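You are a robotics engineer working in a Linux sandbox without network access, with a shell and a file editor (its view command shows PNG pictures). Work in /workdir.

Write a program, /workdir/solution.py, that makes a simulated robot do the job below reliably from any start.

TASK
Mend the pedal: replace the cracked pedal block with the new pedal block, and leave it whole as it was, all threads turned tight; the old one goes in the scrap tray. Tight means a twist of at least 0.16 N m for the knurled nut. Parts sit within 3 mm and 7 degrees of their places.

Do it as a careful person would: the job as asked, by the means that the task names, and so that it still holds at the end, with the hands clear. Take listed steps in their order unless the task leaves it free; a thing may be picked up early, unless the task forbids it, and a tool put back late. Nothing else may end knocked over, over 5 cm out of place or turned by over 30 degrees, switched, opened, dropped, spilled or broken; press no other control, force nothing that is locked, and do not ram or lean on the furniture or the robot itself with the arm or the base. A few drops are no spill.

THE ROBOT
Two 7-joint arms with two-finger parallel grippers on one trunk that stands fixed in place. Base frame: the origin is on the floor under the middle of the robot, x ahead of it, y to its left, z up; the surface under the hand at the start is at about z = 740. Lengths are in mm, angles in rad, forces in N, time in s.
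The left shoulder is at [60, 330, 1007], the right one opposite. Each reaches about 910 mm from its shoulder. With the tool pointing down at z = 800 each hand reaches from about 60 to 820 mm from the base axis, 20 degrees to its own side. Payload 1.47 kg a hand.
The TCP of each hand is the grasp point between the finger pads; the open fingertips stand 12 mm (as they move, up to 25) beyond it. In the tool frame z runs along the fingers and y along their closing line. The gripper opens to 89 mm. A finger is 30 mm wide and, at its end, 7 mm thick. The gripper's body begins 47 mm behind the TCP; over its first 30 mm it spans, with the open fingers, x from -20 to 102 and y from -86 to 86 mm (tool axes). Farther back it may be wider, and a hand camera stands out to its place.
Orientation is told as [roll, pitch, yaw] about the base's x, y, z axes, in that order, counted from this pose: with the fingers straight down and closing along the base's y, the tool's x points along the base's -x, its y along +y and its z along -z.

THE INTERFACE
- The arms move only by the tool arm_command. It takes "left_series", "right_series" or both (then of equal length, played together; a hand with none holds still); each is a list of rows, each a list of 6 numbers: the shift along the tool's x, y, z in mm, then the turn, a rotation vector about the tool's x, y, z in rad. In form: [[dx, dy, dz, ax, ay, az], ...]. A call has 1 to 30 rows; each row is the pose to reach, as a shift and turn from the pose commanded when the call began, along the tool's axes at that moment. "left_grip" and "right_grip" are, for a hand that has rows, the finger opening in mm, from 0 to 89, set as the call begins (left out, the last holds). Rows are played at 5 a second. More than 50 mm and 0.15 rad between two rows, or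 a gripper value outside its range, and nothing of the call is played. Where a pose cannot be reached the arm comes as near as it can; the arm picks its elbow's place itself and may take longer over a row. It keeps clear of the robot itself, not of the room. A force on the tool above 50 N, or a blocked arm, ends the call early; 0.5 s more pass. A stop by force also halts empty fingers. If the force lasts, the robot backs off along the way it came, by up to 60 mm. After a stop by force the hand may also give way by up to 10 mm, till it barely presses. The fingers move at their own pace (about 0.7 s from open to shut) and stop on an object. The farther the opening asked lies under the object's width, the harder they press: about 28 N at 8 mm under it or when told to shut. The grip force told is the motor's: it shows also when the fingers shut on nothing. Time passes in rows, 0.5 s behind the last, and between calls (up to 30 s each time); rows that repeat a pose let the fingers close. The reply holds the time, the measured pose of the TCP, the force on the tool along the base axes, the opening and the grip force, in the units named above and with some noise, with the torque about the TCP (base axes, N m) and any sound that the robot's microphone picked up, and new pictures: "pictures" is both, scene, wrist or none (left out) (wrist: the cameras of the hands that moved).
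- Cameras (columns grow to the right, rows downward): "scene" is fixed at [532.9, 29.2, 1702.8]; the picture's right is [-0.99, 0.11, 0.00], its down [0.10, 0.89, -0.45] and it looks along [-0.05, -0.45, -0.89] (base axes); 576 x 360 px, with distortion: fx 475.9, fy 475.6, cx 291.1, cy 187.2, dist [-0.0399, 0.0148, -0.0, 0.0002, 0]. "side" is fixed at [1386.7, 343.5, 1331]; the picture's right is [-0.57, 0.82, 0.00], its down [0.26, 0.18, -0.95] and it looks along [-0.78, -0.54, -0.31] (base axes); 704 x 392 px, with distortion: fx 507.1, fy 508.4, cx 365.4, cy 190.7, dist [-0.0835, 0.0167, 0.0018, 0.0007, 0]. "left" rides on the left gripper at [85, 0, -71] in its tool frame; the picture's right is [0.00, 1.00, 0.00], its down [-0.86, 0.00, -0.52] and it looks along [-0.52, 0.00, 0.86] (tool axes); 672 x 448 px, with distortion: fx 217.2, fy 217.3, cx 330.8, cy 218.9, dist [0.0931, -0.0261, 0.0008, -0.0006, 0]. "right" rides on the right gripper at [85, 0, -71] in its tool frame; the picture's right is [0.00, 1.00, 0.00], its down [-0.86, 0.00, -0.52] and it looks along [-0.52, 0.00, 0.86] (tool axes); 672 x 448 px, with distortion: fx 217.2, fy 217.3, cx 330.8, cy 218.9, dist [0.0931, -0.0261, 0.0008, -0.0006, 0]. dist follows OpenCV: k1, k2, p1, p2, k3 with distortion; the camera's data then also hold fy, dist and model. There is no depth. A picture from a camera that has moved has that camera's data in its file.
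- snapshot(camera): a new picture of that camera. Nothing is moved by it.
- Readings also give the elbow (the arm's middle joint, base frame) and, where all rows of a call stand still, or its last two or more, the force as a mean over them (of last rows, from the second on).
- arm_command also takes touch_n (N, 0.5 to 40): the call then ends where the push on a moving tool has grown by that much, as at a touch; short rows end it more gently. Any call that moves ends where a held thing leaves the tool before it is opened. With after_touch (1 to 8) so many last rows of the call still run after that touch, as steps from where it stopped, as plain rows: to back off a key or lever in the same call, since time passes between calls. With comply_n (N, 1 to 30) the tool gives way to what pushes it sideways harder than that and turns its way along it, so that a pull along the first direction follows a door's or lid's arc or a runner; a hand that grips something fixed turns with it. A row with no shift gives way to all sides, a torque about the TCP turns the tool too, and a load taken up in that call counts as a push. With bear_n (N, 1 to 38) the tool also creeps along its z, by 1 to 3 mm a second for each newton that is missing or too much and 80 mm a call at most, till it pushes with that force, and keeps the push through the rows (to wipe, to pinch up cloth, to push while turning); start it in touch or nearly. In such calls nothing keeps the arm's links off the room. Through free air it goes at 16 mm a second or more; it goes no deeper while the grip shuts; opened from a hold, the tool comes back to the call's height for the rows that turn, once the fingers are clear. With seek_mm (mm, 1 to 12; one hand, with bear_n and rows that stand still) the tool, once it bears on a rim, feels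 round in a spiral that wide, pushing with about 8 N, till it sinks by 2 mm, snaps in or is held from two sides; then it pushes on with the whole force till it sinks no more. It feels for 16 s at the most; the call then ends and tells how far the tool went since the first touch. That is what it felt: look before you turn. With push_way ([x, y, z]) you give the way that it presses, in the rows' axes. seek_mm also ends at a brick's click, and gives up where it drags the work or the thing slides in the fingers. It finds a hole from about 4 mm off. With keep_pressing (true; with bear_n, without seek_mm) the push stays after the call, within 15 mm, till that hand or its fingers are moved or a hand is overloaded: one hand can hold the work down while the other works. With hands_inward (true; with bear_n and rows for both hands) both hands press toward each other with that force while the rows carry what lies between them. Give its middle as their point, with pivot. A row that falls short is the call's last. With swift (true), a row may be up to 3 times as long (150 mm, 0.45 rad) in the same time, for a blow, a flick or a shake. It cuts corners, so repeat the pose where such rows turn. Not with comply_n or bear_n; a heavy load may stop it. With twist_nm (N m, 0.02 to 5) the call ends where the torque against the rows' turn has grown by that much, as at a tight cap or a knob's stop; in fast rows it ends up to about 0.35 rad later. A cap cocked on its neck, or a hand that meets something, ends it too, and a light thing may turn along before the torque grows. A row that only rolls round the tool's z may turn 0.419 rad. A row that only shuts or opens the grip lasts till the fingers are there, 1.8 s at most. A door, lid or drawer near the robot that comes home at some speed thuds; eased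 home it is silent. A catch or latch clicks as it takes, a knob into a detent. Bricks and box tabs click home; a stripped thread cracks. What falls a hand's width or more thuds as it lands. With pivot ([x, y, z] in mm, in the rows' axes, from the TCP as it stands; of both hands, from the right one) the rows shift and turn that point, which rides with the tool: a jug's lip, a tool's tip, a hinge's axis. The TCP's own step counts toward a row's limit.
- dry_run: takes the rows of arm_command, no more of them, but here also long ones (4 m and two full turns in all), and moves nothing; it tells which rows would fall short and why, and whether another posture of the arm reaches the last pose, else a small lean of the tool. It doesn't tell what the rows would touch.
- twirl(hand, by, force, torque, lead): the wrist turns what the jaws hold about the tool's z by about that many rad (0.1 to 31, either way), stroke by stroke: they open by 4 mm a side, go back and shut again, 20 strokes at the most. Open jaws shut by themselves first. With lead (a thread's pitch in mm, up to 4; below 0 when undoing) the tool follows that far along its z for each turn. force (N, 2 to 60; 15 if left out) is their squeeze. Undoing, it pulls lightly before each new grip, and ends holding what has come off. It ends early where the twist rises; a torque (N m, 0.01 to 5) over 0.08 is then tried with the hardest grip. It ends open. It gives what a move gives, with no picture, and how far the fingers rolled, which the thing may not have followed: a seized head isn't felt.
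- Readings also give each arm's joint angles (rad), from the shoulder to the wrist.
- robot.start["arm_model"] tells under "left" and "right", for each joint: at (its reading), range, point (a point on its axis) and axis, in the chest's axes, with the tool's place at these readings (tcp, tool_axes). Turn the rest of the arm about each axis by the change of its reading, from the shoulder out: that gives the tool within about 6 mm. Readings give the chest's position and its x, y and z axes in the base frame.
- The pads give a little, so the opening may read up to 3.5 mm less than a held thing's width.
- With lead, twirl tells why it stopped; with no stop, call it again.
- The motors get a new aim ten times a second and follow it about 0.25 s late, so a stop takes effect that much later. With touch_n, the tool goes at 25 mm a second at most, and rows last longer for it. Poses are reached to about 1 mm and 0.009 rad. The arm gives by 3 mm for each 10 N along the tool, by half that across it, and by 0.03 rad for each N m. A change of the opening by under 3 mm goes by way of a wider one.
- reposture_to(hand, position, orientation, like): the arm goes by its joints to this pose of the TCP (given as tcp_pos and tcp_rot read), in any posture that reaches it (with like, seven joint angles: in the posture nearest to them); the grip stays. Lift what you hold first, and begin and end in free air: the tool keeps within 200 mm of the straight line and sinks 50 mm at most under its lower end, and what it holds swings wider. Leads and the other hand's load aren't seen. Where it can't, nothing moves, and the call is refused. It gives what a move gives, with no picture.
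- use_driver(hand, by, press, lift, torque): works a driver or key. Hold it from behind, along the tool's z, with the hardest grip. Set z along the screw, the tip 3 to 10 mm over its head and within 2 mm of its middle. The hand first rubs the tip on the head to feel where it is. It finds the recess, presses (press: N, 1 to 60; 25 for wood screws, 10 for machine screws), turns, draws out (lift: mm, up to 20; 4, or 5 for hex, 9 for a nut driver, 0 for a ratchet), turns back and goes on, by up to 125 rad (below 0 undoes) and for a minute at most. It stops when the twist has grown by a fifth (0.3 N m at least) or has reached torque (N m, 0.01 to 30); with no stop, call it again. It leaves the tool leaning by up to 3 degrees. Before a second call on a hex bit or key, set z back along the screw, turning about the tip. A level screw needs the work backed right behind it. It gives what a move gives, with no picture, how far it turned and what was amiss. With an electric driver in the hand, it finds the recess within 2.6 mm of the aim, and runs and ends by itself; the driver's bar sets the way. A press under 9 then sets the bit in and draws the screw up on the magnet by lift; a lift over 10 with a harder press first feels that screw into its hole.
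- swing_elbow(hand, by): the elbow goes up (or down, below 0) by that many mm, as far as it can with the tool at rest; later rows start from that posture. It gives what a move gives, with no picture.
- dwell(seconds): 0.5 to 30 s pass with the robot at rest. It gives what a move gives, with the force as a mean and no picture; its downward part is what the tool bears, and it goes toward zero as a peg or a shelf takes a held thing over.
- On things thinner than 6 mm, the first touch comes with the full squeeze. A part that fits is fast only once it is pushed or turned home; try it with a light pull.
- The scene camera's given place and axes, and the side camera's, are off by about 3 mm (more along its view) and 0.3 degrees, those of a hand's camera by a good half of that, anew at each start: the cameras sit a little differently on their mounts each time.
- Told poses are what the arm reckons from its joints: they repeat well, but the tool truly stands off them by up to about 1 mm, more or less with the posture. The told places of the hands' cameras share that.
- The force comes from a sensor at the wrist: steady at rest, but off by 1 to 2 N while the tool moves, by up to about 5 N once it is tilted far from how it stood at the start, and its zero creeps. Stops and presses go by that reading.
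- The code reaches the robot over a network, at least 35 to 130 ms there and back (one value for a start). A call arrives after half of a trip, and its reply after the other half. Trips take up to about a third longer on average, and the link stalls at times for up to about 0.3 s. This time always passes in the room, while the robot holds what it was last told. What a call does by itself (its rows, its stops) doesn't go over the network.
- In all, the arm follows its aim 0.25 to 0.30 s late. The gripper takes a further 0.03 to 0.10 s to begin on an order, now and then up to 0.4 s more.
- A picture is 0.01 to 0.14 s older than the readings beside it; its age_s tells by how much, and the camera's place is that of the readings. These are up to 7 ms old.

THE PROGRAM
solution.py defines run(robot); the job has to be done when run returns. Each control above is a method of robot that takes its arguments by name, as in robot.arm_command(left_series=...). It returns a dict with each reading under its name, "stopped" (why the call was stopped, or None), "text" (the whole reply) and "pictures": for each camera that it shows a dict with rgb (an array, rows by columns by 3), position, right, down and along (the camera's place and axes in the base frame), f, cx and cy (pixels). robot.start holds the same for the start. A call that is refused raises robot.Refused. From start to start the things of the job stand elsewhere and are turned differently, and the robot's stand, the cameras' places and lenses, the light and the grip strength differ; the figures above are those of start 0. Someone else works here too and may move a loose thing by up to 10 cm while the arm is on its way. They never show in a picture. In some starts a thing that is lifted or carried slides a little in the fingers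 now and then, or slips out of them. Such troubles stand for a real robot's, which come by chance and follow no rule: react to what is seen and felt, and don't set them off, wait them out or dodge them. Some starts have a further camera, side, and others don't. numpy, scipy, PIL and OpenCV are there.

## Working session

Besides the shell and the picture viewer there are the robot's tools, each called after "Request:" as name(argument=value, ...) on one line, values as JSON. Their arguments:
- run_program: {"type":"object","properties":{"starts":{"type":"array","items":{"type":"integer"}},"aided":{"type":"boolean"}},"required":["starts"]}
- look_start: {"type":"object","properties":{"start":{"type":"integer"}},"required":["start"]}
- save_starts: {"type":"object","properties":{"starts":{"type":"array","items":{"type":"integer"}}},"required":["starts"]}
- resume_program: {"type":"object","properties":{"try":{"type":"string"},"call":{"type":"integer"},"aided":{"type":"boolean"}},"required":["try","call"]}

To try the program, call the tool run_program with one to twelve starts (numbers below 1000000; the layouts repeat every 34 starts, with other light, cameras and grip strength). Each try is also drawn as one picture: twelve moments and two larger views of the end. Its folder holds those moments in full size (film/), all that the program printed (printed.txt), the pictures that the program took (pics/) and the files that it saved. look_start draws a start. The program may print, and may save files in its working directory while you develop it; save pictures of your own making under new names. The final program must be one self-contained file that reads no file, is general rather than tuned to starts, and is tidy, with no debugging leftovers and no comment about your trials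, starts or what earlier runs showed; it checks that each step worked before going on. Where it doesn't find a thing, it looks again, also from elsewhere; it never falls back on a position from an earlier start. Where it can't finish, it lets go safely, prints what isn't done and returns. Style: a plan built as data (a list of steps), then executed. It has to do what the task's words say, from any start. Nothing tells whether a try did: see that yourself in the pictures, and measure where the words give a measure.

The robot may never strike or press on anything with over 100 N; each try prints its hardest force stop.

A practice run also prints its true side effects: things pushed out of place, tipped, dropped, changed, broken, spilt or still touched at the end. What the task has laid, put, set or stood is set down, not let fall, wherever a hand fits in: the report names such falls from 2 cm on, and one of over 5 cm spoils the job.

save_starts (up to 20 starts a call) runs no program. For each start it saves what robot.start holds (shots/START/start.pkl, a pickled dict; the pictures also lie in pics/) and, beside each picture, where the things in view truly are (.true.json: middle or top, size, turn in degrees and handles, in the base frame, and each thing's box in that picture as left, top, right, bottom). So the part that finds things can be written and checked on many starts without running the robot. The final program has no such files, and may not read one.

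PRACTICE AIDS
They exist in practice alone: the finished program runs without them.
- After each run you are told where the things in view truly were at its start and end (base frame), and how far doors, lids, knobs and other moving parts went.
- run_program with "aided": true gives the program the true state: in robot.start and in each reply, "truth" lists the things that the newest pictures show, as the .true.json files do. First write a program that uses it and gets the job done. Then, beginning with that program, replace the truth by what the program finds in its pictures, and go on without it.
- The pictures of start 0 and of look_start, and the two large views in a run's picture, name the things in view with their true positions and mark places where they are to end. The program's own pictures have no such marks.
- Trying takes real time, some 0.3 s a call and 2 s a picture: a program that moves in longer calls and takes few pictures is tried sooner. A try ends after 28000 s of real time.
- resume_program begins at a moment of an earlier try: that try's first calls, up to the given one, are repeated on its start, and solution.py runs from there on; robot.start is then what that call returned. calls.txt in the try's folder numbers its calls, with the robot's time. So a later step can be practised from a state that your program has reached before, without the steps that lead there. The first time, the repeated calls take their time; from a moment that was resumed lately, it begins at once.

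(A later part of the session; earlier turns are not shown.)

Request:
run_program(starts=[81,103,105,106,108,110,111,112,113,114,121,125], aided=true)

```text
start 81: the program ran to its end; ended at 619 s after 293 calls; force stops 0; side effects: none; picture: runs/015_start81/film.png
truly, at the start (base frame, mm): pedal block middle [688.0, -5.0, 826.0], turned -135.0 degrees; pedal block middle [677.0, 98.0, 776.0], turned -11.0 degrees; pedal barrel middle [665.0, -28.0, 825.0], turned -135.0 degrees; pedal end plate middle [665.0, -28.0, 870.0], turned -135.0 degrees; knurled nut middle [688.0, -5.0, 874.0], turned -135.0 degrees; knurled nut middle [641.0, -52.0, 874.0], turned -135.0 degrees; cracked pedal block middle [641.0, -52.0, 826.0], turned -135.0 degrees; scrap tray top [539.0, -91.0, 744.0], turned -160.0 degrees
truly, at the end (base frame, mm): pedal block middle [688.0, -5.0, 826.0], turned -135.0 degrees; pedal block middle [641.0, -51.0, 826.0], turned 45.0 degrees; pedal barrel middle [665.0, -28.0, 825.0], turned -135.0 degrees; pedal end plate middle [665.0, -28.0, 870.0], turned -135.0 degrees; knurled nut middle [688.0, -5.0, 874.0], turned 54.0 degrees; knurled nut middle [641.0, -52.0, 874.0], turned 3.0 degrees; cracked pedal block middle [539.0, -103.0, 780.0], turned 162.0 degrees; scrap tray top [539.0, -91.0, 744.0], turned -160.0 degrees; leaflet middle [775.0, -159.0, 873.0], turned -138.0 degrees; scrap tray middle [539.0, -91.0, 755.0], turned -160.0 degrees; rubber pad middle [882.0, 204.0, 755.0], turned -135.0 degrees; saddle washer middle [838.0, 248.0, 758.0], turned -135.0 degrees; nose spacer middle [972.0, 115.0, 771.0], turned -135.0 degrees; saddle wing nut middle [793.0, 293.0, 760.0], turned -45.0 degrees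; rubber pad middle [928.0, 249.0, 755.0], turned -135.0 degrees
[272 t=593.7] The pedal is mended, and the cracked block is in the scrap tray.
[282 t=603.7] TIGHT first nut 54.0 54.0 rolled 0.01 0.01 -0.07 True
[292 t=617.4] TIGHT second nut 4.0 3.0 rolled 0.21 -0.05 -0.02 True

start 103: the program ran to its end; ended at 570 s after 270 calls; force stops 0; side effects: none; picture: runs/015_start103/film.png
truly, at the start (base frame, mm): pedal block middle [653.0, 101.0, 826.0], turned -135.0 degrees; pedal block middle [742.0, 115.0, 776.0], turned 160.0 degrees; pedal barrel middle [629.0, 78.0, 825.0], turned -135.0 degrees; pedal end plate middle [629.0, 78.0, 870.0], turned -135.0 degrees; knurled nut middle [653.0, 101.0, 874.0], turned -135.0 degrees; knurled nut middle [606.0, 54.0, 874.0], turned -135.0 degrees; cracked pedal block middle [606.0, 54.0, 826.0], turned -135.0 degrees; scrap tray top [543.0, 172.0, 744.0], turned 146.0 degrees; scrap tray middle [543.0, 172.0, 755.0], turned 146.0 degrees; leaflet middle [748.0, -76.0, 873.0], turned -136.0 degrees
truly, at the end (base frame, mm): pedal block middle [653.0, 101.0, 826.0], turned -135.0 degrees; pedal block middle [607.0, 54.0, 826.0], turned 135.0 degrees; pedal barrel middle [629.0, 78.0, 825.0], turned -135.0 degrees; pedal end plate middle [629.0, 78.0, 870.0], turned -135.0 degrees; knurled nut middle [653.0, 101.0, 874.0], turned 12.0 degrees; knurled nut middle [606.0, 54.0, 874.0], turned 10.0 degrees; cracked pedal block middle [540.0, 168.0, 780.0], turned -170.0 degrees; scrap tray top [543.0, 172.0, 744.0], turned 146.0 degrees; leaflet middle [748.0, -76.0, 873.0], turned -136.0 degrees; scrap tray middle [543.0, 172.0, 755.0], turned 146.0 degrees; rubber pad middle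 [847.0, 310.0, 755.0], turned -135.0 degrees; saddle washer middle [803.0, 354.0, 758.0], turned -135.0 degrees; nose spacer middle [936.0, 221.0, 771.0], turned -135.0 degrees; saddle wing nut middle [758.0, 399.0, 760.0], turned -45.0 degrees; rubber pad middle [892.0, 355.0, 755.0], turned -135.0 degrees
[249 t=545.3] The pedal is mended, and the cracked block is in the scrap tray.
[259 t=557.5] TIGHT first nut 12.0 12.0 rolled 0.10 -0.06 -0.11 True
[269 t=569.2] TIGHT second nut 11.0 10.0 rolled 0.13 -0.02 -0.04 True

start 105: the program ran to its end; ended at 562 s after 272 calls; force stops 0; side effects: none; picture: runs/015_start105/film.png
truly, at the start (base frame, mm): pedal block middle [582.0, 101.0, 826.0], turned -135.0 degrees; pedal block middle [669.0, 305.0, 776.0], turned 89.0 degrees; pedal barrel middle [559.0, 78.0, 825.0], turned -135.0 degrees; pedal end plate middle [559.0, 78.0, 870.0], turned -135.0 degrees; knurled nut middle [582.0, 101.0, 874.0], turned -135.0 degrees; knurled nut middle [535.0, 54.0, 874.0], turned -135.0 degrees; cracked pedal block middle [535.0, 54.0, 826.0], turned -135.0 degrees; scrap tray top [383.0, 27.0, 744.0], turned -161.0 degrees; scrap tray middle [383.0, 27.0, 755.0], turned -161.0 degrees; leaflet middle [721.0, -29.0, 873.0], turned -132.0 degrees
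truly, at the end (base frame, mm): pedal block middle [582.0, 101.0, 826.0], turned -135.0 degrees; pedal block middle [535.0, 54.0, 826.0], turned 135.0 degrees; pedal barrel middle [559.0, 78.0, 825.0], turned -135.0 degrees; pedal end plate middle [558.0, 77.0, 870.0], turned -135.0 degrees; knurled nut middle [582.0, 101.0, 874.0], turned 44.0 degrees; knurled nut middle [535.0, 54.0, 874.0], turned 41.0 degrees; cracked pedal block middle [373.0, 44.0, 780.0], turned 109.0 degrees; scrap tray top [383.0, 27.0, 744.0], turned -161.0 degrees; leaflet middle [721.0, -29.0, 873.0], turned -132.0 degrees; scrap tray middle [383.0, 27.0, 755.0], turned -161.0 degrees; rubber pad middle [776.0, 310.0, 755.0], turned -135.0 degrees; saddle washer middle [732.0, 354.0, 758.0], turned -135.0 degrees; nose spacer middle [865.0, 221.0, 771.0], turned -135.0 degrees; saddle wing nut middle [687.0, 399.0, 760.0], turned -45.0 degrees
[251 t=539.3] The pedal is mended, and the cracked block is in the scrap tray.
[261 t=549.8] TIGHT first nut 45.0 44.0 rolled 0.07 -0.04 -0.03 True
[271 t=561.2] TIGHT second nut 41.0 41.0 rolled 0.13 0.0 0.0 True

start 106: the program ran to its end; ended at 568 s after 281 calls; force stops 0; side effects: none; picture: runs/015_start106/film.png
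truly, at the start (base frame, mm): pedal block middle [653.0, 30.0, 826.0], turned -135.0 degrees; pedal block middle [610.0, 155.0, 776.0], turned 20.0 degrees; pedal barrel middle [629.0, 7.0, 825.0], turned -135.0 degrees; pedal end plate middle [629.0, 7.0, 870.0], turned -135.0 degrees; knurled nut middle [653.0, 30.0, 874.0], turned -135.0 degrees; knurled nut middle [606.0, -16.0, 874.0], turned -135.0 degrees; cracked pedal block middle [606.0, -16.0, 826.0], turned -135.0 degrees; scrap tray top [470.0, -74.0, 744.0], turned 38.0 degrees; scrap tray middle [470.0, -74.0, 755.0], turned 38.0 degrees
truly, at the end (base frame, mm): pedal block middle [653.0, 30.0, 826.0], turned -135.0 degrees; pedal block middle [606.0, -16.0, 826.0], turned 44.0 degrees; pedal barrel middle [629.0, 7.0, 825.0], turned -135.0 degrees; pedal end plate middle [629.0, 7.0, 870.0], turned -135.0 degrees; knurled nut middle [653.0, 30.0, 874.0], turned 7.0 degrees; knurled nut middle [606.0, -16.0, 874.0], turned -6.0 degrees; cracked pedal block middle [470.0, -76.0, 780.0], turned 136.0 degrees; scrap tray top [470.0, -74.0, 744.0], turned 38.0 degrees; leaflet middle [735.0, -143.0, 873.0], turned -141.0 degrees; scrap tray middle [470.0, -74.0, 755.0], turned 38.0 degrees; rubber pad middle [847.0, 239.0, 755.0], turned -135.0 degrees; saddle washer middle [803.0, 284.0, 758.0], turned -135.0 degrees; nose spacer middle [936.0, 150.0, 771.0], turned -135.0 degrees; saddle wing nut middle [758.0, 328.0, 760.0], turned -45.0 degrees; rubber pad middle [892.0, 284.0, 755.0], turned -135.0 degrees
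[260 t=544.9] The pedal is mended, and the cracked block is in the scrap tray.
[270 t=557.8] TIGHT first nut 7.0 7.0 rolled 0.15 -0.05 0.0 True
[280 t=566.6] TIGHT second nut -6.0 -6.0 rolled 0.01 0.02 -0.07 True

start 108: the program ran to its end; ended at 548 s after 272 calls; force stops 0; side effects: none; picture: runs/015_start108/film.png
truly, at the start (base frame, mm): pedal block middle [582.0, 101.0, 826.0], turned -135.0 degrees; pedal block middle [682.0, 149.0, 776.0], turned 171.0 degrees; pedal barrel middle [559.0, 78.0, 825.0], turned -135.0 degrees; pedal end plate middle [559.0, 78.0, 870.0], turned -135.0 degrees; knurled nut middle [582.0, 101.0, 874.0], turned -135.0 degrees; knurled nut middle [535.0, 54.0, 874.0], turned -135.0 degrees; cracked pedal block middle [535.0, 54.0, 826.0], turned -135.0 degrees; scrap tray top [374.0, -18.0, 744.0], turned -135.0 degrees; scrap tray middle [374.0, -18.0, 755.0], turned -135.0 degrees; leaflet middle [715.0, -17.0, 873.0], turned -136.0 degrees
truly, at the end (base frame, mm): pedal block middle [582.0, 101.0, 826.0], turned -135.0 degrees; pedal block middle [535.0, 54.0, 826.0], turned -45.0 degrees; pedal barrel middle [559.0, 78.0, 825.0], turned -135.0 degrees; pedal end plate middle [559.0, 78.0, 870.0], turned -135.0 degrees; knurled nut middle [582.0, 101.0, 874.0], turned -12.0 degrees; knurled nut middle [535.0, 54.0, 874.0], turned 148.0 degrees; cracked pedal block middle [362.0, -26.0, 780.0], turned 59.0 degrees; scrap tray top [374.0, -18.0, 744.0], turned -135.0 degrees; leaflet middle [715.0, -17.0, 873.0], turned -136.0 degrees; scrap tray middle [374.0, -18.0, 755.0], turned -135.0 degrees; rubber pad middle [776.0, 310.0, 755.0], turned -135.0 degrees; saddle washer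 middle [732.0, 354.0, 758.0], turned -135.0 degrees; nose spacer middle [866.0, 221.0, 771.0], turned -135.0 degrees; saddle wing nut middle [687.0, 399.0, 760.0], turned -45.0 degrees; rubber pad middle [822.0, 355.0, 755.0], turned -135.0 degrees
[251 t=527.9] The pedal is mended, and the cracked block is in the scrap tray.
[261 t=537.8] TIGHT first nut -12.0 -12.0 rolled 0.01 -0.04 -0.1 True
[271 t=546.7] TIGHT second nut 148.0 148.0 rolled 0.01 0.02 -0.11 True

start 110: the program ran to its end; ended at 630 s after 330 calls; force stops 0; side effects: none; picture: runs/015_start110/film.png
truly, at the start (base frame, mm): pedal block middle [440.0, 533.0, 826.0], turned -90.0 degrees; pedal block middle [449.0, 370.0, 776.0], turned 176.0 degrees; pedal barrel middle [440.0, 500.0, 825.0], turned -90.0 degrees; pedal end plate middle [440.0, 500.0, 870.0], turned -90.0 degrees; knurled nut middle [440.0, 533.0, 874.0], turned -90.0 degrees; knurled nut middle [440.0, 467.0, 874.0], turned -90.0 degrees; cracked pedal block middle [440.0, 467.0, 826.0], turned -90.0 degrees; scrap tray top [335.0, 327.0, 744.0], turned -86.0 degrees; scrap tray middle [335.0, 327.0, 755.0], turned -86.0 degrees; leaflet middle [605.0, 485.0, 873.0], turned -89.0 degrees
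truly, at the end (base frame, mm): pedal block middle [440.0, 533.0, 826.0], turned -90.0 degrees; pedal block middle [440.0, 467.0, 826.0], turned -90.0 degrees; pedal barrel middle [440.0, 500.0, 825.0], turned -90.0 degrees; pedal end plate middle [441.0, 500.0, 870.0], turned -90.0 degrees; knurled nut middle [440.0, 533.0, 874.0], turned -106.0 degrees; knurled nut middle [440.0, 467.0, 874.0], turned -148.0 degrees; cracked pedal block middle [347.0, 323.0, 780.0], turned 179.0 degrees; scrap tray top [335.0, 327.0, 744.0], turned -86.0 degrees; leaflet middle [605.0, 485.0, 873.0], turned -89.0 degrees; scrap tray middle [335.0, 327.0, 755.0], turned -86.0 degrees; rubber pad middle [430.0, 818.0, 755.0], turned -90.0 degrees; saddle washer middle [367.0, 818.0, 758.0], turned -90.0 degrees; nose spacer middle [556.0, 818.0, 771.0], turned -90.0 degrees; saddle wing nut middle [304.0, 818.0, 760.0], turned 0.0 degrees; rubber pad middle [430.0, 882.0, 755.0], turned -90.0 degrees
[144 t=276.1] put on the end plate: the end plate has left the fingers
[149 t=282.1] put on the end plate: the fingers missed the end plate
[237 t=443.1] screw on the first nut: the first nut doesn't come down on the plate
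[309 t=604.2] The pedal is mended, and the cracked block is in the scrap tray.
[319 t=620.3] TIGHT first nut -106.0 -106.0 rolled 0.36 0.05 -0.02 True
[329 t=628.8] TIGHT second nut -148.0 -148.0 rolled 0.03 -0.02 -0.12 True

start 111: the program ran to its end; ended at 550 s after 273 calls; force stops 0; side effects: none; picture: runs/015_start111/film.png
truly, at the start (base frame, mm): pedal block middle [617.0, 66.0, 826.0], turned -135.0 degrees; pedal block middle [625.0, 185.0, 776.0], turned 146.0 degrees; pedal barrel middle [594.0, 42.0, 825.0], turned -135.0 degrees; pedal end plate middle [594.0, 42.0, 870.0], turned -135.0 degrees; knurled nut middle [617.0, 66.0, 874.0], turned -135.0 degrees; knurled nut middle [571.0, 19.0, 874.0], turned -135.0 degrees; cracked pedal block middle [571.0, 19.0, 826.0], turned -135.0 degrees; scrap tray top [427.0, -10.0, 744.0], turned -162.0 degrees; scrap tray middle [427.0, -10.0, 755.0], turned -162.0 degrees
truly, at the end (base frame, mm): pedal block middle [617.0, 66.0, 826.0], turned -135.0 degrees; pedal block middle [571.0, 19.0, 826.0], turned -135.0 degrees; pedal barrel middle [594.0, 42.0, 825.0], turned -135.0 degrees; pedal end plate middle [594.0, 42.0, 870.0], turned -135.0 degrees; knurled nut middle [617.0, 66.0, 874.0], turned -69.0 degrees; knurled nut middle [571.0, 19.0, 874.0], turned -6.0 degrees; cracked pedal block middle [419.0, -12.0, 780.0], turned 108.0 degrees; scrap tray top [427.0, -10.0, 744.0], turned -162.0 degrees; leaflet middle [731.0, -80.0, 873.0], turned -142.0 degrees; scrap tray middle [427.0, -10.0, 755.0], turned -162.0 degrees; rubber pad middle [812.0, 274.0, 755.0], turned -135.0 degrees; saddle washer middle [767.0, 319.0, 758.0], turned -135.0 degrees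; nose spacer middle [901.0, 185.0, 771.0], turned -135.0 degrees; saddle wing nut middle [723.0, 363.0, 760.0], turned -45.0 degrees; rubber pad middle [857.0, 320.0, 755.0], turned -135.0 degrees
[250 t=521.6] check the pedal and lift the hand clear: the nuts don't sit as they did
[252 t=522.6] The pedal is mended, and the cracked block is in the scrap tray.
[262 t=531.8] TIGHT first nut -69.0 -69.0 rolled 0.00 0.06 -0.05 True
[272 t=548.5] TIGHT second nut -5.0 -6.0 rolled 0.42 0.02 0.18 False

start 112: the program ran to its end; ended at 590 s after 285 calls; force stops 0; side effects: none; picture: runs/015_start112/film.png
truly, at the start (base frame, mm): pedal block middle [540.0, 533.0, 826.0], turned -90.0 degrees; pedal block middle [550.0, 644.0, 776.0], turned 150.0 degrees; pedal barrel middle [540.0, 500.0, 825.0], turned -90.0 degrees; pedal end plate middle [540.0, 500.0, 870.0], turned -90.0 degrees; knurled nut middle [540.0, 533.0, 874.0], turned -90.0 degrees; knurled nut middle [540.0, 467.0, 874.0], turned -90.0 degrees; cracked pedal block middle [540.0, 467.0, 826.0], turned -90.0 degrees; scrap tray top [442.0, 355.0, 744.0], turned -102.0 degrees; scrap tray middle [442.0, 355.0, 755.0], turned -102.0 degrees; leaflet middle [726.0, 523.0, 873.0], turned -96.0 degrees
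truly, at the end (base frame, mm): pedal block middle [540.0, 533.0, 826.0], turned -90.0 degrees; pedal block middle [540.0, 467.0, 826.0], turned 180.0 degrees; pedal barrel middle [540.0, 500.0, 825.0], turned -90.0 degrees; pedal end plate middle [541.0, 500.0, 870.0], turned -91.0 degrees; knurled nut middle [540.0, 533.0, 874.0], turned 150.0 degrees; knurled nut middle [540.0, 467.0, 874.0], turned -112.0 degrees; cracked pedal block middle [438.0, 344.0, 780.0], turned -107.0 degrees; scrap tray top [442.0, 355.0, 744.0], turned -102.0 degrees; leaflet middle [726.0, 523.0, 873.0], turned -96.0 degrees; scrap tray middle [442.0, 355.0, 755.0], turned -102.0 degrees; rubber pad middle [530.0, 818.0, 755.0], turned -90.0 degrees; saddle washer middle [467.0, 818.0, 758.0], turned -90.0 degrees; nose spacer middle [656.0, 818.0, 771.0], turned -90.0 degrees; saddle wing nut middle [404.0, 818.0, 760.0], turned 0.0 degrees; rubber pad middle [530.0, 882.0, 755.0], turned -90.0 degrees
[264 t=568.2] The pedal is mended, and the cracked block is in the scrap tray.
[274 t=579.5] TIGHT first nut 150.0 150.0 rolled 0.09 -0.04 -0.01 True
[284 t=589.0] TIGHT second nut -111.0 -112.0 rolled 0.02 0.02 -0.05 True

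start 113: the program ran to its end; ended at 285 s after 152 calls; force stops 0; side effects: none; picture: runs/015_start113/film.png
truly, at the start (base frame, mm): pedal block middle [582.0, 101.0, 826.0], turned -135.0 degrees; pedal block middle [593.0, 155.0, 776.0], turned -12.0 degrees; pedal barrel middle [559.0, 78.0, 825.0], turned -135.0 degrees; pedal end plate middle [559.0, 78.0, 870.0], turned -135.0 degrees; knurled nut middle [582.0, 101.0, 874.0], turned -135.0 degrees; knurled nut middle [535.0, 54.0, 874.0], turned -135.0 degrees; cracked pedal block middle [535.0, 54.0, 826.0], turned -135.0 degrees; scrap tray top [380.0, 21.0, 744.0], turned -116.0 degrees; scrap tray middle [380.0, 21.0, 755.0], turned -116.0 degrees; leaflet middle [732.0, -14.0, 873.0], turned -140.0 degrees
truly, at the end (base frame, mm): pedal block middle [582.0, 101.0, 826.0], turned -135.0 degrees; pedal block middle [641.0, 197.0, 752.0], turned -49.0 degrees; pedal barrel middle [559.0, 78.0, 825.0], turned -135.0 degrees; pedal end plate middle [523.0, 246.0, 748.0], turned -100.0 degrees; knurled nut middle [463.0, 162.0, 749.0], turned 12.0 degrees; knurled nut middle [667.0, 185.0, 749.0], turned 21.0 degrees; cracked pedal block middle [373.0, 14.0, 780.0], turned 63.0 degrees; scrap tray top [380.0, 21.0, 744.0], turned -116.0 degrees; scrap tray middle [380.0, 21.0, 755.0], turned -116.0 degrees; leaflet middle [732.0, -14.0, 873.0], turned -140.0 degrees; saddle washer middle [732.0, 354.0, 758.0], turned -135.0 degrees; rubber pad middle [776.0, 310.0, 755.0], turned -135.0 degrees; saddle wing nut middle [687.0, 399.0, 760.0], turned -45.0 degrees; nose spacer middle [866.0, 221.0, 771.0], turned -135.0 degrees; saddle washer middle [777.0, 400.0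, 758.0], turned -135.0 degrees; rubber pad middle [822.0, 355.0, 755.0], turned -135.0 degrees
[125 t=257.0] put on the new block: the new block has left the fingers
[135 t=267.7] put on the new block: the new block is nowhere to be seen
[143 t=275.6] put on the new block: the new block is nowhere to be seen
[151 t=283.6] put on the new block: the new block is nowhere to be seen
[152 t=285.3] Not done: put on the new block; put on the end plate; screw on the second nut; screw on the first nut; tighten the first nut; tighten the second nut; check the pedal and lift the hand clear

start 114: the program ran to its end; ended at 602 s after 312 calls; force stops 0; side effects: none; picture: runs/015_start114/film.png
truly, at the start (base frame, mm): pedal block middle [483.0, -390.0, 826.0], turned -180.0 degrees; pedal block middle [452.0, -449.0, 776.0], turned 94.0 degrees; pedal barrel middle [450.0, -390.0, 825.0], turned -180.0 degrees; pedal end plate middle [450.0, -390.0, 870.0], turned -180.0 degrees; knurled nut middle [483.0, -390.0, 874.0], turned -180.0 degrees; knurled nut middle [417.0, -390.0, 874.0], turned -180.0 degrees; cracked pedal block middle [417.0, -390.0, 826.0], turned -180.0 degrees; scrap tray top [271.0, -383.0, 744.0], turned -168.0 degrees; leaflet middle [482.0, -592.0, 873.0], turned -178.0 degrees; scrap tray middle [271.0, -383.0, 755.0], turned -168.0 degrees
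truly, at the end (base frame, mm): pedal block middle [483.0, -390.0, 826.0], turned 180.0 degrees; pedal block middle [417.0, -390.0, 826.0], turned -1.0 degrees; pedal barrel middle [450.0, -390.0, 825.0], turned -180.0 degrees; pedal end plate middle [450.0, -391.0, 870.0], turned -180.0 degrees; knurled nut middle [483.0, -390.0, 874.0], turned 160.0 degrees; knurled nut middle [417.0, -390.0, 874.0], turned 3.0 degrees; cracked pedal block middle [268.0, -381.0, 780.0], turned -151.0 degrees; scrap tray top [271.0, -383.0, 744.0], turned -168.0 degrees; leaflet middle [482.0, -592.0, 873.0], turned -178.0 degrees; scrap tray middle [271.0, -383.0, 755.0], turned -168.0 degrees; rubber pad middle [768.0, -380.0, 755.0], turned -180.0 degrees; saddle washer middle [768.0, -317.0, 758.0], turned -180.0 degrees; nose spacer middle [768.0, -506.0, 771.0], turned -180.0 degrees; saddle wing nut middle [768.0, -254.0, 760.0], turned -90.0 degrees
[291 t=583.0] The pedal is mended, and the cracked block is in the scrap tray.
[301 t=592.2] TIGHT first nut 160.0 160.0 rolled 0.01 0.06 -0.07 True
[311 t=601.0] TIGHT second nut 3.0 3.0 rolled 0.01 0.03 -0.08 True

start 121: the program ran to its end; ended at 928 s after 398 calls; force stops 0; side effects: none; picture: runs/015_start121/film.png
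truly, at the start (base frame, mm): pedal block middle [653.0, 30.0, 826.0], turned -135.0 degrees; pedal block middle [615.0, 155.0, 776.0], turned -48.0 degrees; pedal barrel middle [629.0, 7.0, 825.0], turned -135.0 degrees; pedal end plate middle [629.0, 7.0, 870.0], turned -135.0 degrees; knurled nut middle [653.0, 30.0, 874.0], turned -135.0 degrees; knurled nut middle [606.0, -16.0, 874.0], turned -135.0 degrees; cracked pedal block middle [606.0, -16.0, 826.0], turned -135.0 degrees; scrap tray top [447.0, -37.0, 744.0], turned -110.0 degrees; scrap tray middle [447.0, -37.0, 755.0], turned -110.0 degrees; leaflet middle [777.0, -86.0, 873.0], turned -138.0 degrees
truly, at the end (base frame, mm): pedal block middle [653.0, 30.0, 826.0], turned -135.0 degrees; pedal block middle [606.0, -16.0, 826.0], turned 45.0 degrees; pedal barrel middle [629.0, 7.0, 825.0], turned -135.0 degrees; pedal end plate middle [630.0, 6.0, 870.0], turned -135.0 degrees; knurled nut middle [653.0, 30.0, 874.0], turned 5.0 degrees; knurled nut middle [606.0, -16.0, 874.0], turned -1.0 degrees; cracked pedal block middle [438.0, -38.0, 780.0], turned 78.0 degrees; scrap tray top [447.0, -37.0, 744.0], turned -110.0 degrees; leaflet middle [777.0, -86.0, 873.0], turned -138.0 degrees; scrap tray middle [447.0, -37.0, 755.0], turned -110.0 degrees; rubber pad middle [847.0, 239.0, 755.0], turned -135.0 degrees; saddle washer middle [803.0, 284.0, 758.0], turned -135.0 degrees; nose spacer middle [936.0, 150.0, 771.0], turned -135.0 degrees; saddle wing nut middle [758.0, 328.0, 760.0], turned -45.0 degrees; rubber pad middle [892.0, 284.0, 755.0], turned -135.0 degrees
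[275 t=618.3] tighten the first nut: the first nut doesn't get tight
[317 t=745.0] tighten the first nut: the first nut doesn't get tight
[377 t=897.3] The pedal is mended, and the cracked block is in the scrap tray.
[387 t=911.3] TIGHT first nut 5.0 5.0 rolled 0.21 -0.01 -0.08 True
[397 t=926.7] TIGHT second nut -1.0 -1.0 rolled 0.33 0.02 0.0 True

start 125: the program ran to its end; ended at 739 s after 351 calls; force stops 0; side effects: none; picture: runs/015_start125/film.png
truly, at the start (base frame, mm): pedal block middle [688.0, 66.0, 826.0], turned -135.0 degrees; pedal block middle [781.0, 79.0, 776.0], turned 104.0 degrees; pedal barrel middle [665.0, 42.0, 825.0], turned -135.0 degrees; pedal end plate middle [665.0, 42.0, 870.0], turned -135.0 degrees; knurled nut middle [688.0, 66.0, 874.0], turned -135.0 degrees; knurled nut middle [641.0, 19.0, 874.0], turned -135.0 degrees; cracked pedal block middle [641.0, 19.0, 826.0], turned -135.0 degrees; scrap tray top [596.0, 115.0, 744.0], turned 133.0 degrees; scrap tray middle [596.0, 115.0, 755.0], turned 133.0 degrees
truly, at the end (base frame, mm): pedal block middle [688.0, 66.0, 826.0], turned -135.0 degrees; pedal block middle [641.0, 19.0, 826.0], turned -136.0 degrees; pedal barrel middle [665.0, 42.0, 825.0], turned -135.0 degrees; pedal end plate middle [665.0, 42.0, 870.0], turned -135.0 degrees; knurled nut middle [688.0, 66.0, 874.0], turned 25.0 degrees; knurled nut middle [641.0, 19.0, 874.0], turned 2.0 degrees; cracked pedal block middle [599.0, 120.0, 780.0], turned -172.0 degrees; scrap tray top [596.0, 115.0, 744.0], turned 133.0 degrees; scrap tray middle [596.0, 115.0, 755.0], turned 133.0 degrees; leaflet middle [794.0, -113.0, 873.0], turned -134.0 degrees; rubber pad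 middle [882.0, 274.0, 755.0], turned -135.0 degrees; saddle washer middle [838.0, 319.0, 758.0], turned -135.0 degrees; nose spacer middle [972.0, 185.0, 771.0], turned -135.0 degrees; saddle wing nut middle [793.0, 363.0, 760.0], turned -45.0 degrees; rubber pad middle [928.0, 320.0, 755.0], turned -135.0 degrees
[156 t=363.4] put on the new block: the new block doesn't go down on the rods
[185 t=419.0] put on the new block: the new block doesn't go down on the rods
[330 t=721.2] The pedal is mended, and the cracked block is in the scrap tray.
[340 t=729.8] TIGHT first nut 25.0 25.0 rolled 0.00 0.04 -0.04 True
[350 t=737.6] TIGHT second nut 2.0 2.0 rolled 0.01 0.01 -0.08 True
```

```bash
cd /workdir && ls && ls runs | tail -30 && wc -l src/*.py && cat build.sh
```

```text
__pycache__
build.sh
dev
pics
runs
shots
solution.py
src
src_v12
start0
011_start45
011_start50
011_start51
011_start54
012_start68
012_start69
012_start70
012_start73
012_start75
012_start79
012_start80
012_start81
012_start82
012_start89
012_start91
012_start99
013_start0
014_start0
015_start103
015_start105
015_start106
015_start108
015_start110
015_start111
015_start112
015_start113
015_start114
015_start121
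015_start125
015_start81
   66 src/dbg.py
   53 src/p0_head.py
  321 src/p1_vision.py
  170 src/p2_arm.py
  733 src/p3_job.py
 1343 total
#!/bin/bash
cd /workdir/src
if [ "$1" = final ]; then cat p?_*.py > ../solution.py; else cat p?_*.py dbg.py > ../solution.py; fi
python -m py_compile ../solution.py && wc -l ../solution.py
```

```bash
cd /workdir && cat src/p0_head.py src/p1_vision.py
```

```text
"""Mend the pedal: swap the cracked block for the new one and screw the pedal together again.

Lengths are in mm and angles in rad. Positions are in the robot's base frame.
"""
from dataclasses import dataclass
from itertools import product

import cv2
import numpy as np
from scipy import ndimage
from scipy.optimize import least_squares, minimize
from scipy.spatial.transform import Rotation

UP = np.array([0.0, 0.0, 1.0])
TABLE = 740.0

# The pedal and its parts; heights count from the table.
ROD_OFFSET = 33.0
BLOCK_SEAT = 50.0
PLATE_SEAT = 122.0
NUT_SEAT = 125.0
STUD_TOP = 133.0
CAP_TOP = 137.0
NUT_TOP = 143.0
THREAD = 12 * np.pi
TRAY_HALF = np.array([55.0, 75.0])
TRAY_FLOOR = 4.0
TRAY_RIM = 30.0


def wrap(angle, period=2 * np.pi):
    return (angle + period / 2) % period - period / 2


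def heading(angle):
    return np.array([np.cos(angle), np.sin(angle), 0.0])


def turned(axis, angle):
    return Rotation.from_rotvec(np.multiply(axis, angle)).as_matrix()


def turn_between(first, second):
    """The rotation vector, in the base frame, that takes one set of axes to another."""
    return Rotation.from_matrix(second @ first.T).as_rotvec()


def at_height(point, z):
    return np.array([point[0], point[1], z], float)


def apart(a, b):
    return float(np.hypot(a[0] - b[0], a[1] - b[1]))


# ---------------------------------------------------------------- pictures

LIGHT, RED, YELLOW = 0, 1, 2


class View:
    """A picture with its camera. Its layers are log brightness and two log colour ratios, all counted from wood."""

    def __init__(self, picture, on_hand=False, mount_error=np.zeros(6)):
        self.picture = picture
        self.told_axes = np.array([picture["right"], picture["down"], picture["along"]], float)
        self.correct(mount_error)
        rgb = cv2.GaussianBlur(np.asarray(picture["rgb"], np.float32), (0, 0), 0.5) + 4.0
        logs = np.log(rgb)
        layers = np.dstack([np.log(rgb.mean(2)), logs[..., 0] - logs[..., 1], logs[..., 1] - logs[..., 2]])
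        if on_hand:
            layers = layers[:int(0.86 * len(layers))]
        self.layers = layers - self.wood_colour(layers)

    @staticmethod
    def wood_colour(layers):
        pixels = layers[::3, ::3].reshape(-1, 3)
        brown = pixels[(np.abs(pixels[:, RED] - 0.28) < 0.16) & (np.abs(pixels[:, YELLOW] - 0.5) < 0.22)]
        if len(brown) < 50:
            return np.float32([np.median(pixels[:, LIGHT]), 0.26, 0.48])
        return np.median(brown[brown[:, LIGHT] > np.percentile(brown[:, LIGHT], 85) - 0.4], axis=0)

    def correct(self, mount_error):
        self.origin = np.asarray(self.picture["position"], float) + mount_error[:3] @ self.told_axes
        self.axes = Rotation.from_rotvec(mount_error[3:]).as_matrix().T @ self.told_axes

    def project(self, points):
        pic = self.picture
        local = (np.asarray(points, float) - self.origin) @ self.axes.T
        depth = np.maximum(local[..., 2], 1e-3)
        x, y = local[..., 0] / depth, local[..., 1] / depth
        k1, k2, p1, p2, k3 = pic.get("dist", np.zeros(5))
        beyond = x * x + y * y > 3.6
        x, y = np.where(beyond, 0.0, x), np.where(beyond, 0.0, y)
        r2 = x * x + y * y
        gain = 1 + r2 * (k1 + r2 * (k2 + r2 * k3))
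        column = pic["f"] * (x * gain + 2 * p1 * x * y + p2 * (r2 + 2 * x * x)) + pic["cx"]
        row = pic.get("fy", pic["f"]) * (y * gain + p1 * (r2 + 2 * y * y) + 2 * p2 * x * y) + pic["cy"]
        return np.where(beyond[..., None], -100.0, np.stack([column, row], -1))

    def behind(self, point, z):
        """Where the line of sight through a point meets a height."""
        return self.origin + (point - self.origin) * (z - self.origin[2]) / (point[2] - self.origin[2])

    def sample(self, points):
        """The layers where these points show; black where they lie outside the picture."""
        pixels = self.project(points)
        where = pixels.reshape(-1, 2)[:, ::-1].T
        values = [ndimage.map_coordinates(self.layers[..., k], where, order=1, cval=blank)
                  for k, blank in enumerate((-3.0, -0.2, -0.4))]
        return np.stack(values, -1).reshape(pixels.shape[:-1] + (3,))


def grid(centre, half, step, axes=np.eye(3)):
    """Points of a square round centre, in the plane of the first two of the axes."""
    ticks = np.arange(-round(half / step), round(half / step) + 1) * step
    a, b = np.meshgrid(ticks, ticks)
    return centre + a[..., None] * axes[:, 0] + b[..., None] * axes[:, 1]


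def ring_mean(layer, inner, outer, step):
    radius = np.linalg.norm(grid(np.zeros(3), outer + step, step), axis=-1)
    kernel = np.clip((outer - radius) / step + 0.5, 0, 1)
    if inner:
        kernel -= np.clip((inner - radius) / step + 0.5, 0, 1)
    return cv2.filter2D(layer, -1, np.float32(kernel / kernel.sum()), borderType=cv2.BORDER_REPLICATE)


def shifted(layer, offset, step):
    """The layer as read at an offset from each cell."""
    matrix = np.float32([[1, 0, -offset[0] / step], [0, 1, -offset[1] / step]])
    return cv2.warpAffine(layer, matrix, layer.shape[::-1], borderMode=cv2.BORDER_REPLICATE)


def peaks(score, spacing, count, floor):
    tops = np.argwhere((score == ndimage.maximum_filter(score, int(spacing) | 1)) & (score > floor))
    return sorted(map(tuple, tops), key=lambda cell: -score[cell])[:count]


def find_bore(view, centre, radius, search, axes=np.eye(3)):
    """The middle of the dark hole near centre, in the plane of the axes, and its contrast."""
    step = 0.25
    points = grid(centre, search + radius + 4, step, axes)
    light = view.sample(points)[..., LIGHT]
    contrast = ring_mean(light, radius + 0.4, radius + 3, step) - ring_mean(light, 1.0, radius - 0.4, step)
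    contrast[np.linalg.norm(points - centre, axis=-1) > search] = -9
    best = np.unravel_index(contrast.argmax(), contrast.shape)
    weight = np.maximum(contrast - 0.9 * contrast[best], 0) + 1e-9 * (contrast == contrast[best])
    weight[np.linalg.norm(points - points[best], axis=-1) > 2] = 0
    return np.tensordot(weight, points, 2) / weight.sum(), float(contrast[best])


def pedal_candidates(views, centre, half, step):
    """Places and directions of two brass nuts with steel between them, best first, with their scores."""
    points = grid(at_height(centre, TABLE + NUT_TOP - 2), half, step)
    maps = []
    for view in views:
        layers = view.sample(points)
        light, yellow = layers[..., LIGHT], layers[..., YELLOW]
        bore = ring_mean(light, 5, 9, step) - ring_mean(light, 0, 3, step)
        brass = np.minimum(ring_mean(yellow, 3, 9, step), 0.45) + np.clip(bore, -0.1, 0.35)
        maps.append((brass, np.maximum(ring_mean(yellow, 0, 6, step), -0.45)))
    angles = np.radians(np.arange(0, 180, 5))
    scores = np.zeros((len(angles),) + points.shape[:2], np.float32)
    for score, angle in zip(scores, angles):
        along = heading(angle)
        for brass, tint in maps:
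            nuts = np.minimum(shifted(brass, ROD_OFFSET * along, step), shifted(brass, -ROD_OFFSET * along, step))
            between = np.maximum.reduce([tint, shifted(tint, 10 * along, step), shifted(tint, -10 * along, step)])
            score += np.maximum(nuts - between - 0.15, 0) * (nuts > -0.15)
    best = scores.max(0)
    return [(at_height(points[cell], TABLE), angles[scores[:, cell[0], cell[1]].argmax()], float(best[cell]))
            for cell in peaks(best, 60 / step, 3, 0.15)]


def fit_pedal(sightings, centre, angle, top):
    """The pedal's middle and direction and the hand camera's mounting error, from its views of both nuts' bores."""
    seen = [(view, view.project(bores)) for view, bores in sightings]
    usual_error = np.array([1.2, 1.2, 2.0, 0.002, 0.002, 0.002])

    def misfit(x):
        bores = at_height(x, top) + np.outer([-1, 1], ROD_OFFSET * heading(x[2]))
        errors = [x[3:]]
        for view, pixels in seen:
            view.correct(x[3:] * usual_error)
            errors.append((view.project(bores) - pixels).ravel() / 0.5)
        return np.concatenate(errors)

    fit = least_squares(misfit, np.r_[centre[:2], angle, np.zeros(6)], loss="soft_l1", diff_step=1e-5)
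    return fit.x[:2], fit.x[2], fit.x[3:] * usual_error, float(np.abs(fit.fun[6:]).max() * 0.5)


def holes(view, centre, half, radius, floor=0.25):
    """Dark holes with an even, brighter rim in the level plane round centre."""
    step = 1.0
    points = grid(centre, half, step)
    light = view.sample(points)[..., LIGHT]
    soft = ring_mean(light, 0, 1.5, step)
    rim = np.minimum.reduce([shifted(soft, (radius + 3) * heading(a), step) for a in np.arange(8) * np.pi / 4])
    contrast = rim - ring_mean(light, 0, radius - 1, step)
    return [find_bore(view, points[cell], radius, 1.5)[0] for cell in peaks(contrast, 9, 25, floor)]


def circle(centre, radius, count=24):
    return centre + radius * np.array([heading(a) for a in np.arange(count) * 2 * np.pi / count])


def unlike(a, b):
    """How far two colours lie apart."""
    return np.linalg.norm((a - b) * [1.0, 3.0, 2.0], axis=-1)


def is_brass(colour):
    """Brass is yellower than wood, and still yellow where it glares."""
    return colour[..., YELLOW] - 1.6 * np.minimum(colour[..., RED], 0) * (colour[..., LIGHT] > 0.2) > 0.17


def is_pale(colour):
    return (colour[..., RED] < -0.09) & (colour[..., YELLOW] < -0.12) & (colour[..., RED] > -0.38)


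def is_wood(colour):
    light, red, yellow = np.moveaxis(colour, -1, 0)
    return (np.abs(red) < 0.07) & (np.abs(yellow) < 0.14) & (light > np.where(red > -0.03, -0.7, -0.4))


def blueness(colour):
    return np.clip((-colour[..., RED] - colour[..., YELLOW] - 0.85) / 0.15, 0, 1)


def hole_pairs(view, centre, half, radius):
    found = holes(view, centre, half, radius)
    return [(a, b) for i, a in enumerate(found) for b in found[:i] if abs(apart(a, b) - 2 * ROD_OFFSET) < 3]


def see_pedal(view, centre, half):
    """The bores of the two nuts on the pedal, or None."""
    for a, b in hole_pairs(view, centre, half, 3.0):
        tints = [np.median(view.sample(circle(bore, 7)), axis=0)[YELLOW] for bore in (a, b)]
        between = np.median(view.sample(circle((a + b) / 2, 5)), axis=0)
        if is_pale(between) and min(tints) > between[YELLOW] - 0.05 and max(tints) > between[YELLOW] + 0.2:
            return np.array([a, b])
    return None


def outline_fit(view, centre, half_sizes, angles):
    """For each turn of a level rectangle: the contrast across each of its sides, and how uneven it is inside."""
    along = np.stack([np.cos(angles), np.sin(angles), 0 * angles], -1)[:, None]
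    across = np.cross(UP, along)
    spread = np.linspace(-0.8, 0.8, 9)[:, None]
    a, b = half_sizes
    sides = [(along, a, across * b), (-along, a, across * b), (across, b, along * a), (-across, b, along * a)]
    inner, outer = (np.stack([view.sample(centre + out * (reach + gap) + spread * run) for out, reach, run in sides], 1)
                    for gap in (-1.5, 1.5))
    usual = np.median(inner, axis=(1, 2), keepdims=True)
    return np.minimum(unlike(inner, outer), 0.8).mean(-1), unlike(inner, usual).mean((1, 2))


def best_angle(angles, scores, period):
    """The middle of the peak of a score over turns."""
    top = scores.argmax()
    offsets = wrap(angles - angles[top], period)
    weight = np.maximum(scores - scores[top] + 0.25 * np.ptp(scores), 1e-9) * (np.abs(offsets) < 0.3)
    return angles[top] + (weight * offsets).sum() / weight.sum()


def see_blocks(view, centre, half):
    """Standing cream blocks, by their square top with its bore: (middle of the top, turn, score)."""
    found = []
    angles = np.radians(np.arange(0.0, 90.0, 2.0))
    plates = see_plates(view, view.behind(centre, centre[2] - 69), 1.4 * half + 50)
    for bore in holes(view, centre, half, 3.4):
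        if any(score > 0.55 and apart(view.behind(bore, middle[2]), middle) < 40 for middle, _, score in plates):
            continue
        if is_pale(np.median(view.sample(circle(bore, 8)), axis=0)):
            edges, uneven = outline_fit(view, bore, (12, 12), angles)
            scores = edges.mean(1) - uneven
            top = scores.argmax()
            squareness = scores[top] - scores[(top + len(angles) // 2) % len(angles)]
            score = min(scores[top] + np.sort(edges[top])[1], 2.5 * squareness)
            found.append((bore, best_angle(angles, scores, np.pi / 2), score))
    return found


def see_nuts(view, centre, half):
    """Upright brass nuts, by their round top with its bore, which stays yellow when the top glares."""
    found = []
    for bore in holes(view, centre, half, 3.0):
        core, inner, outer = (view.sample(circle(bore, radius)) for radius in (1.0, 8.5, 13.5))
        glares = np.median(inner[:, LIGHT]) > 0.1 and np.median(core[:, YELLOW]) > 0.4
        if glares or is_brass(inner).mean() > 0.8:
            found.append((bore, 0.0, np.minimum(unlike(inner, outer), 0.8).mean()))
    return found


def see_plates(view, centre, half):
    """End plates that lie flat, by their two holes and their outline."""
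    found = []
    for a, b in hole_pairs(view, centre, half, 3.8):
        if all(is_pale(np.median(view.sample(circle(hole, 8)), axis=0)) for hole in (a, b)):
            angle = np.arctan2(b[1] - a[1], b[0] - a[0])
            edges, _ = outline_fit(view, (a + b) / 2, (49, 14), np.array([angle]))
            found.append(((a + b) / 2, angle, edges.mean()))
    return found


def best_rectangle(evidence, half_sizes, step):
    """The cell and turn of the rectangle with the highest mean evidence inside, and that mean."""
    offsets = grid(np.zeros(3), np.hypot(*half_sizes) + step, step)
    angles = np.radians(np.arange(0.0, 180.0, 5.0))
    means = []
    for angle in angles:
        inside = np.clip((half_sizes - np.abs(offsets @ turned(UP, angle))[..., :2]) / step + 0.5, 0, 1).prod(-1)
        means.append(cv2.filter2D(np.float32(evidence), -1, np.float32(inside / inside.sum()),
                                  borderType=cv2.BORDER_CONSTANT))
    means = np.array(means)
    scores = means.max((1, 2))
    best = means[scores.argmax()]
    labels, _ = ndimage.label(best >= best.max() - 0.01)
    plateau = np.argwhere(labels == labels.flat[best.argmax()])
    return tuple(np.round(plateau.mean(0)).astype(int)), best_angle(angles, scores, np.pi), float(best.max())


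def see_tray(view, centre, half):
    """The blue tray: its middle, the turn of its short side, and the share of it that shows."""
    step = 3.0
    points = grid(at_height(centre, centre[2] + 0.6 * TRAY_RIM), half + 90, step)
    colours = view.sample(points)
    cell, angle, share = best_rectangle(blueness(colours) - is_wood(colours), TRAY_HALF, step)
    return at_height(points[cell], centre[2]), angle, share


class TableMap:
    """Where the table shows bare wood round the pedal, and where the leaflet's lower edge runs."""

    STEP = 4.0

    def __init__(self, views, centre):
        self.centre = centre
        self.points = grid(centre, 400, self.STEP)
        colours = np.array([view.sample(self.points) for view in views])
        wood = is_wood(colours).sum(0) > 0.4 * (colours[..., LIGHT] > -1.3).sum(0)
        wood = ndimage.binary_opening(ndimage.binary_closing(wood), iterations=2)
        self.room = ndimage.distance_transform_edt(np.pad(wood, 1))[1:-1, 1:-1] * self.STEP
        pale = (is_pale(colours) & (colours[..., LIGHT] > -0.6) & (colours[..., YELLOW] > -0.45)).any(0)
        paper = self.points[ndimage.binary_opening(pale & ~wood, iterations=4)] - centre
        self.to_leaflet, self.leaflet_edge = np.zeros(3), 999.0
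        if len(paper) > 300:
            self.fit_leaflet(self.points[wood] - centre, np.median(paper, axis=0))

    def fit_leaflet(self, wood, paper):
        """Takes the line at which the wood ends most sharply on the paper's side."""
        edges, best = np.arange(48.0, 300.0, 2.0), 0
        for angle in np.arctan2(paper[1], paper[0]) + np.radians(np.arange(-50, 51, 2)):
            normal = heading(angle)
            depths = np.sort(wood[np.abs(wood @ np.cross(UP, normal)) < 200] @ normal)
            before, at, after = (np.searchsorted(depths, edges + shift) for shift in (-14, 0, 14))
            drop = (at - before) - (after - at)
            if drop.max() > best:
                best, self.to_leaflet, self.leaflet_edge = drop.max(), normal, edges[drop.argmax()]

    def bare(self, points):
        """The radius of bare table round each point."""
        cells = (np.reshape(points, (-1, 3))[:, 1::-1] - self.points[0, 0, 1::-1]) / self.STEP
        return ndimage.map_coordinates(self.room, cells.T, order=1)

    def rule_out(self, point):
        self.room = np.minimum(self.room, np.linalg.norm((self.points - point)[..., :2], axis=-1) - 20)

    def leaflet_gap(self, points):
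        """How far points lie before or above the leaflet, which leans back from its lower edge."""
        height = points[:, 2] - self.centre[2]
        before = self.leaflet_edge + 0.48 * height - (points - self.centre) @ self.to_leaflet
        return np.maximum(0.9 * before, height - 270)
```

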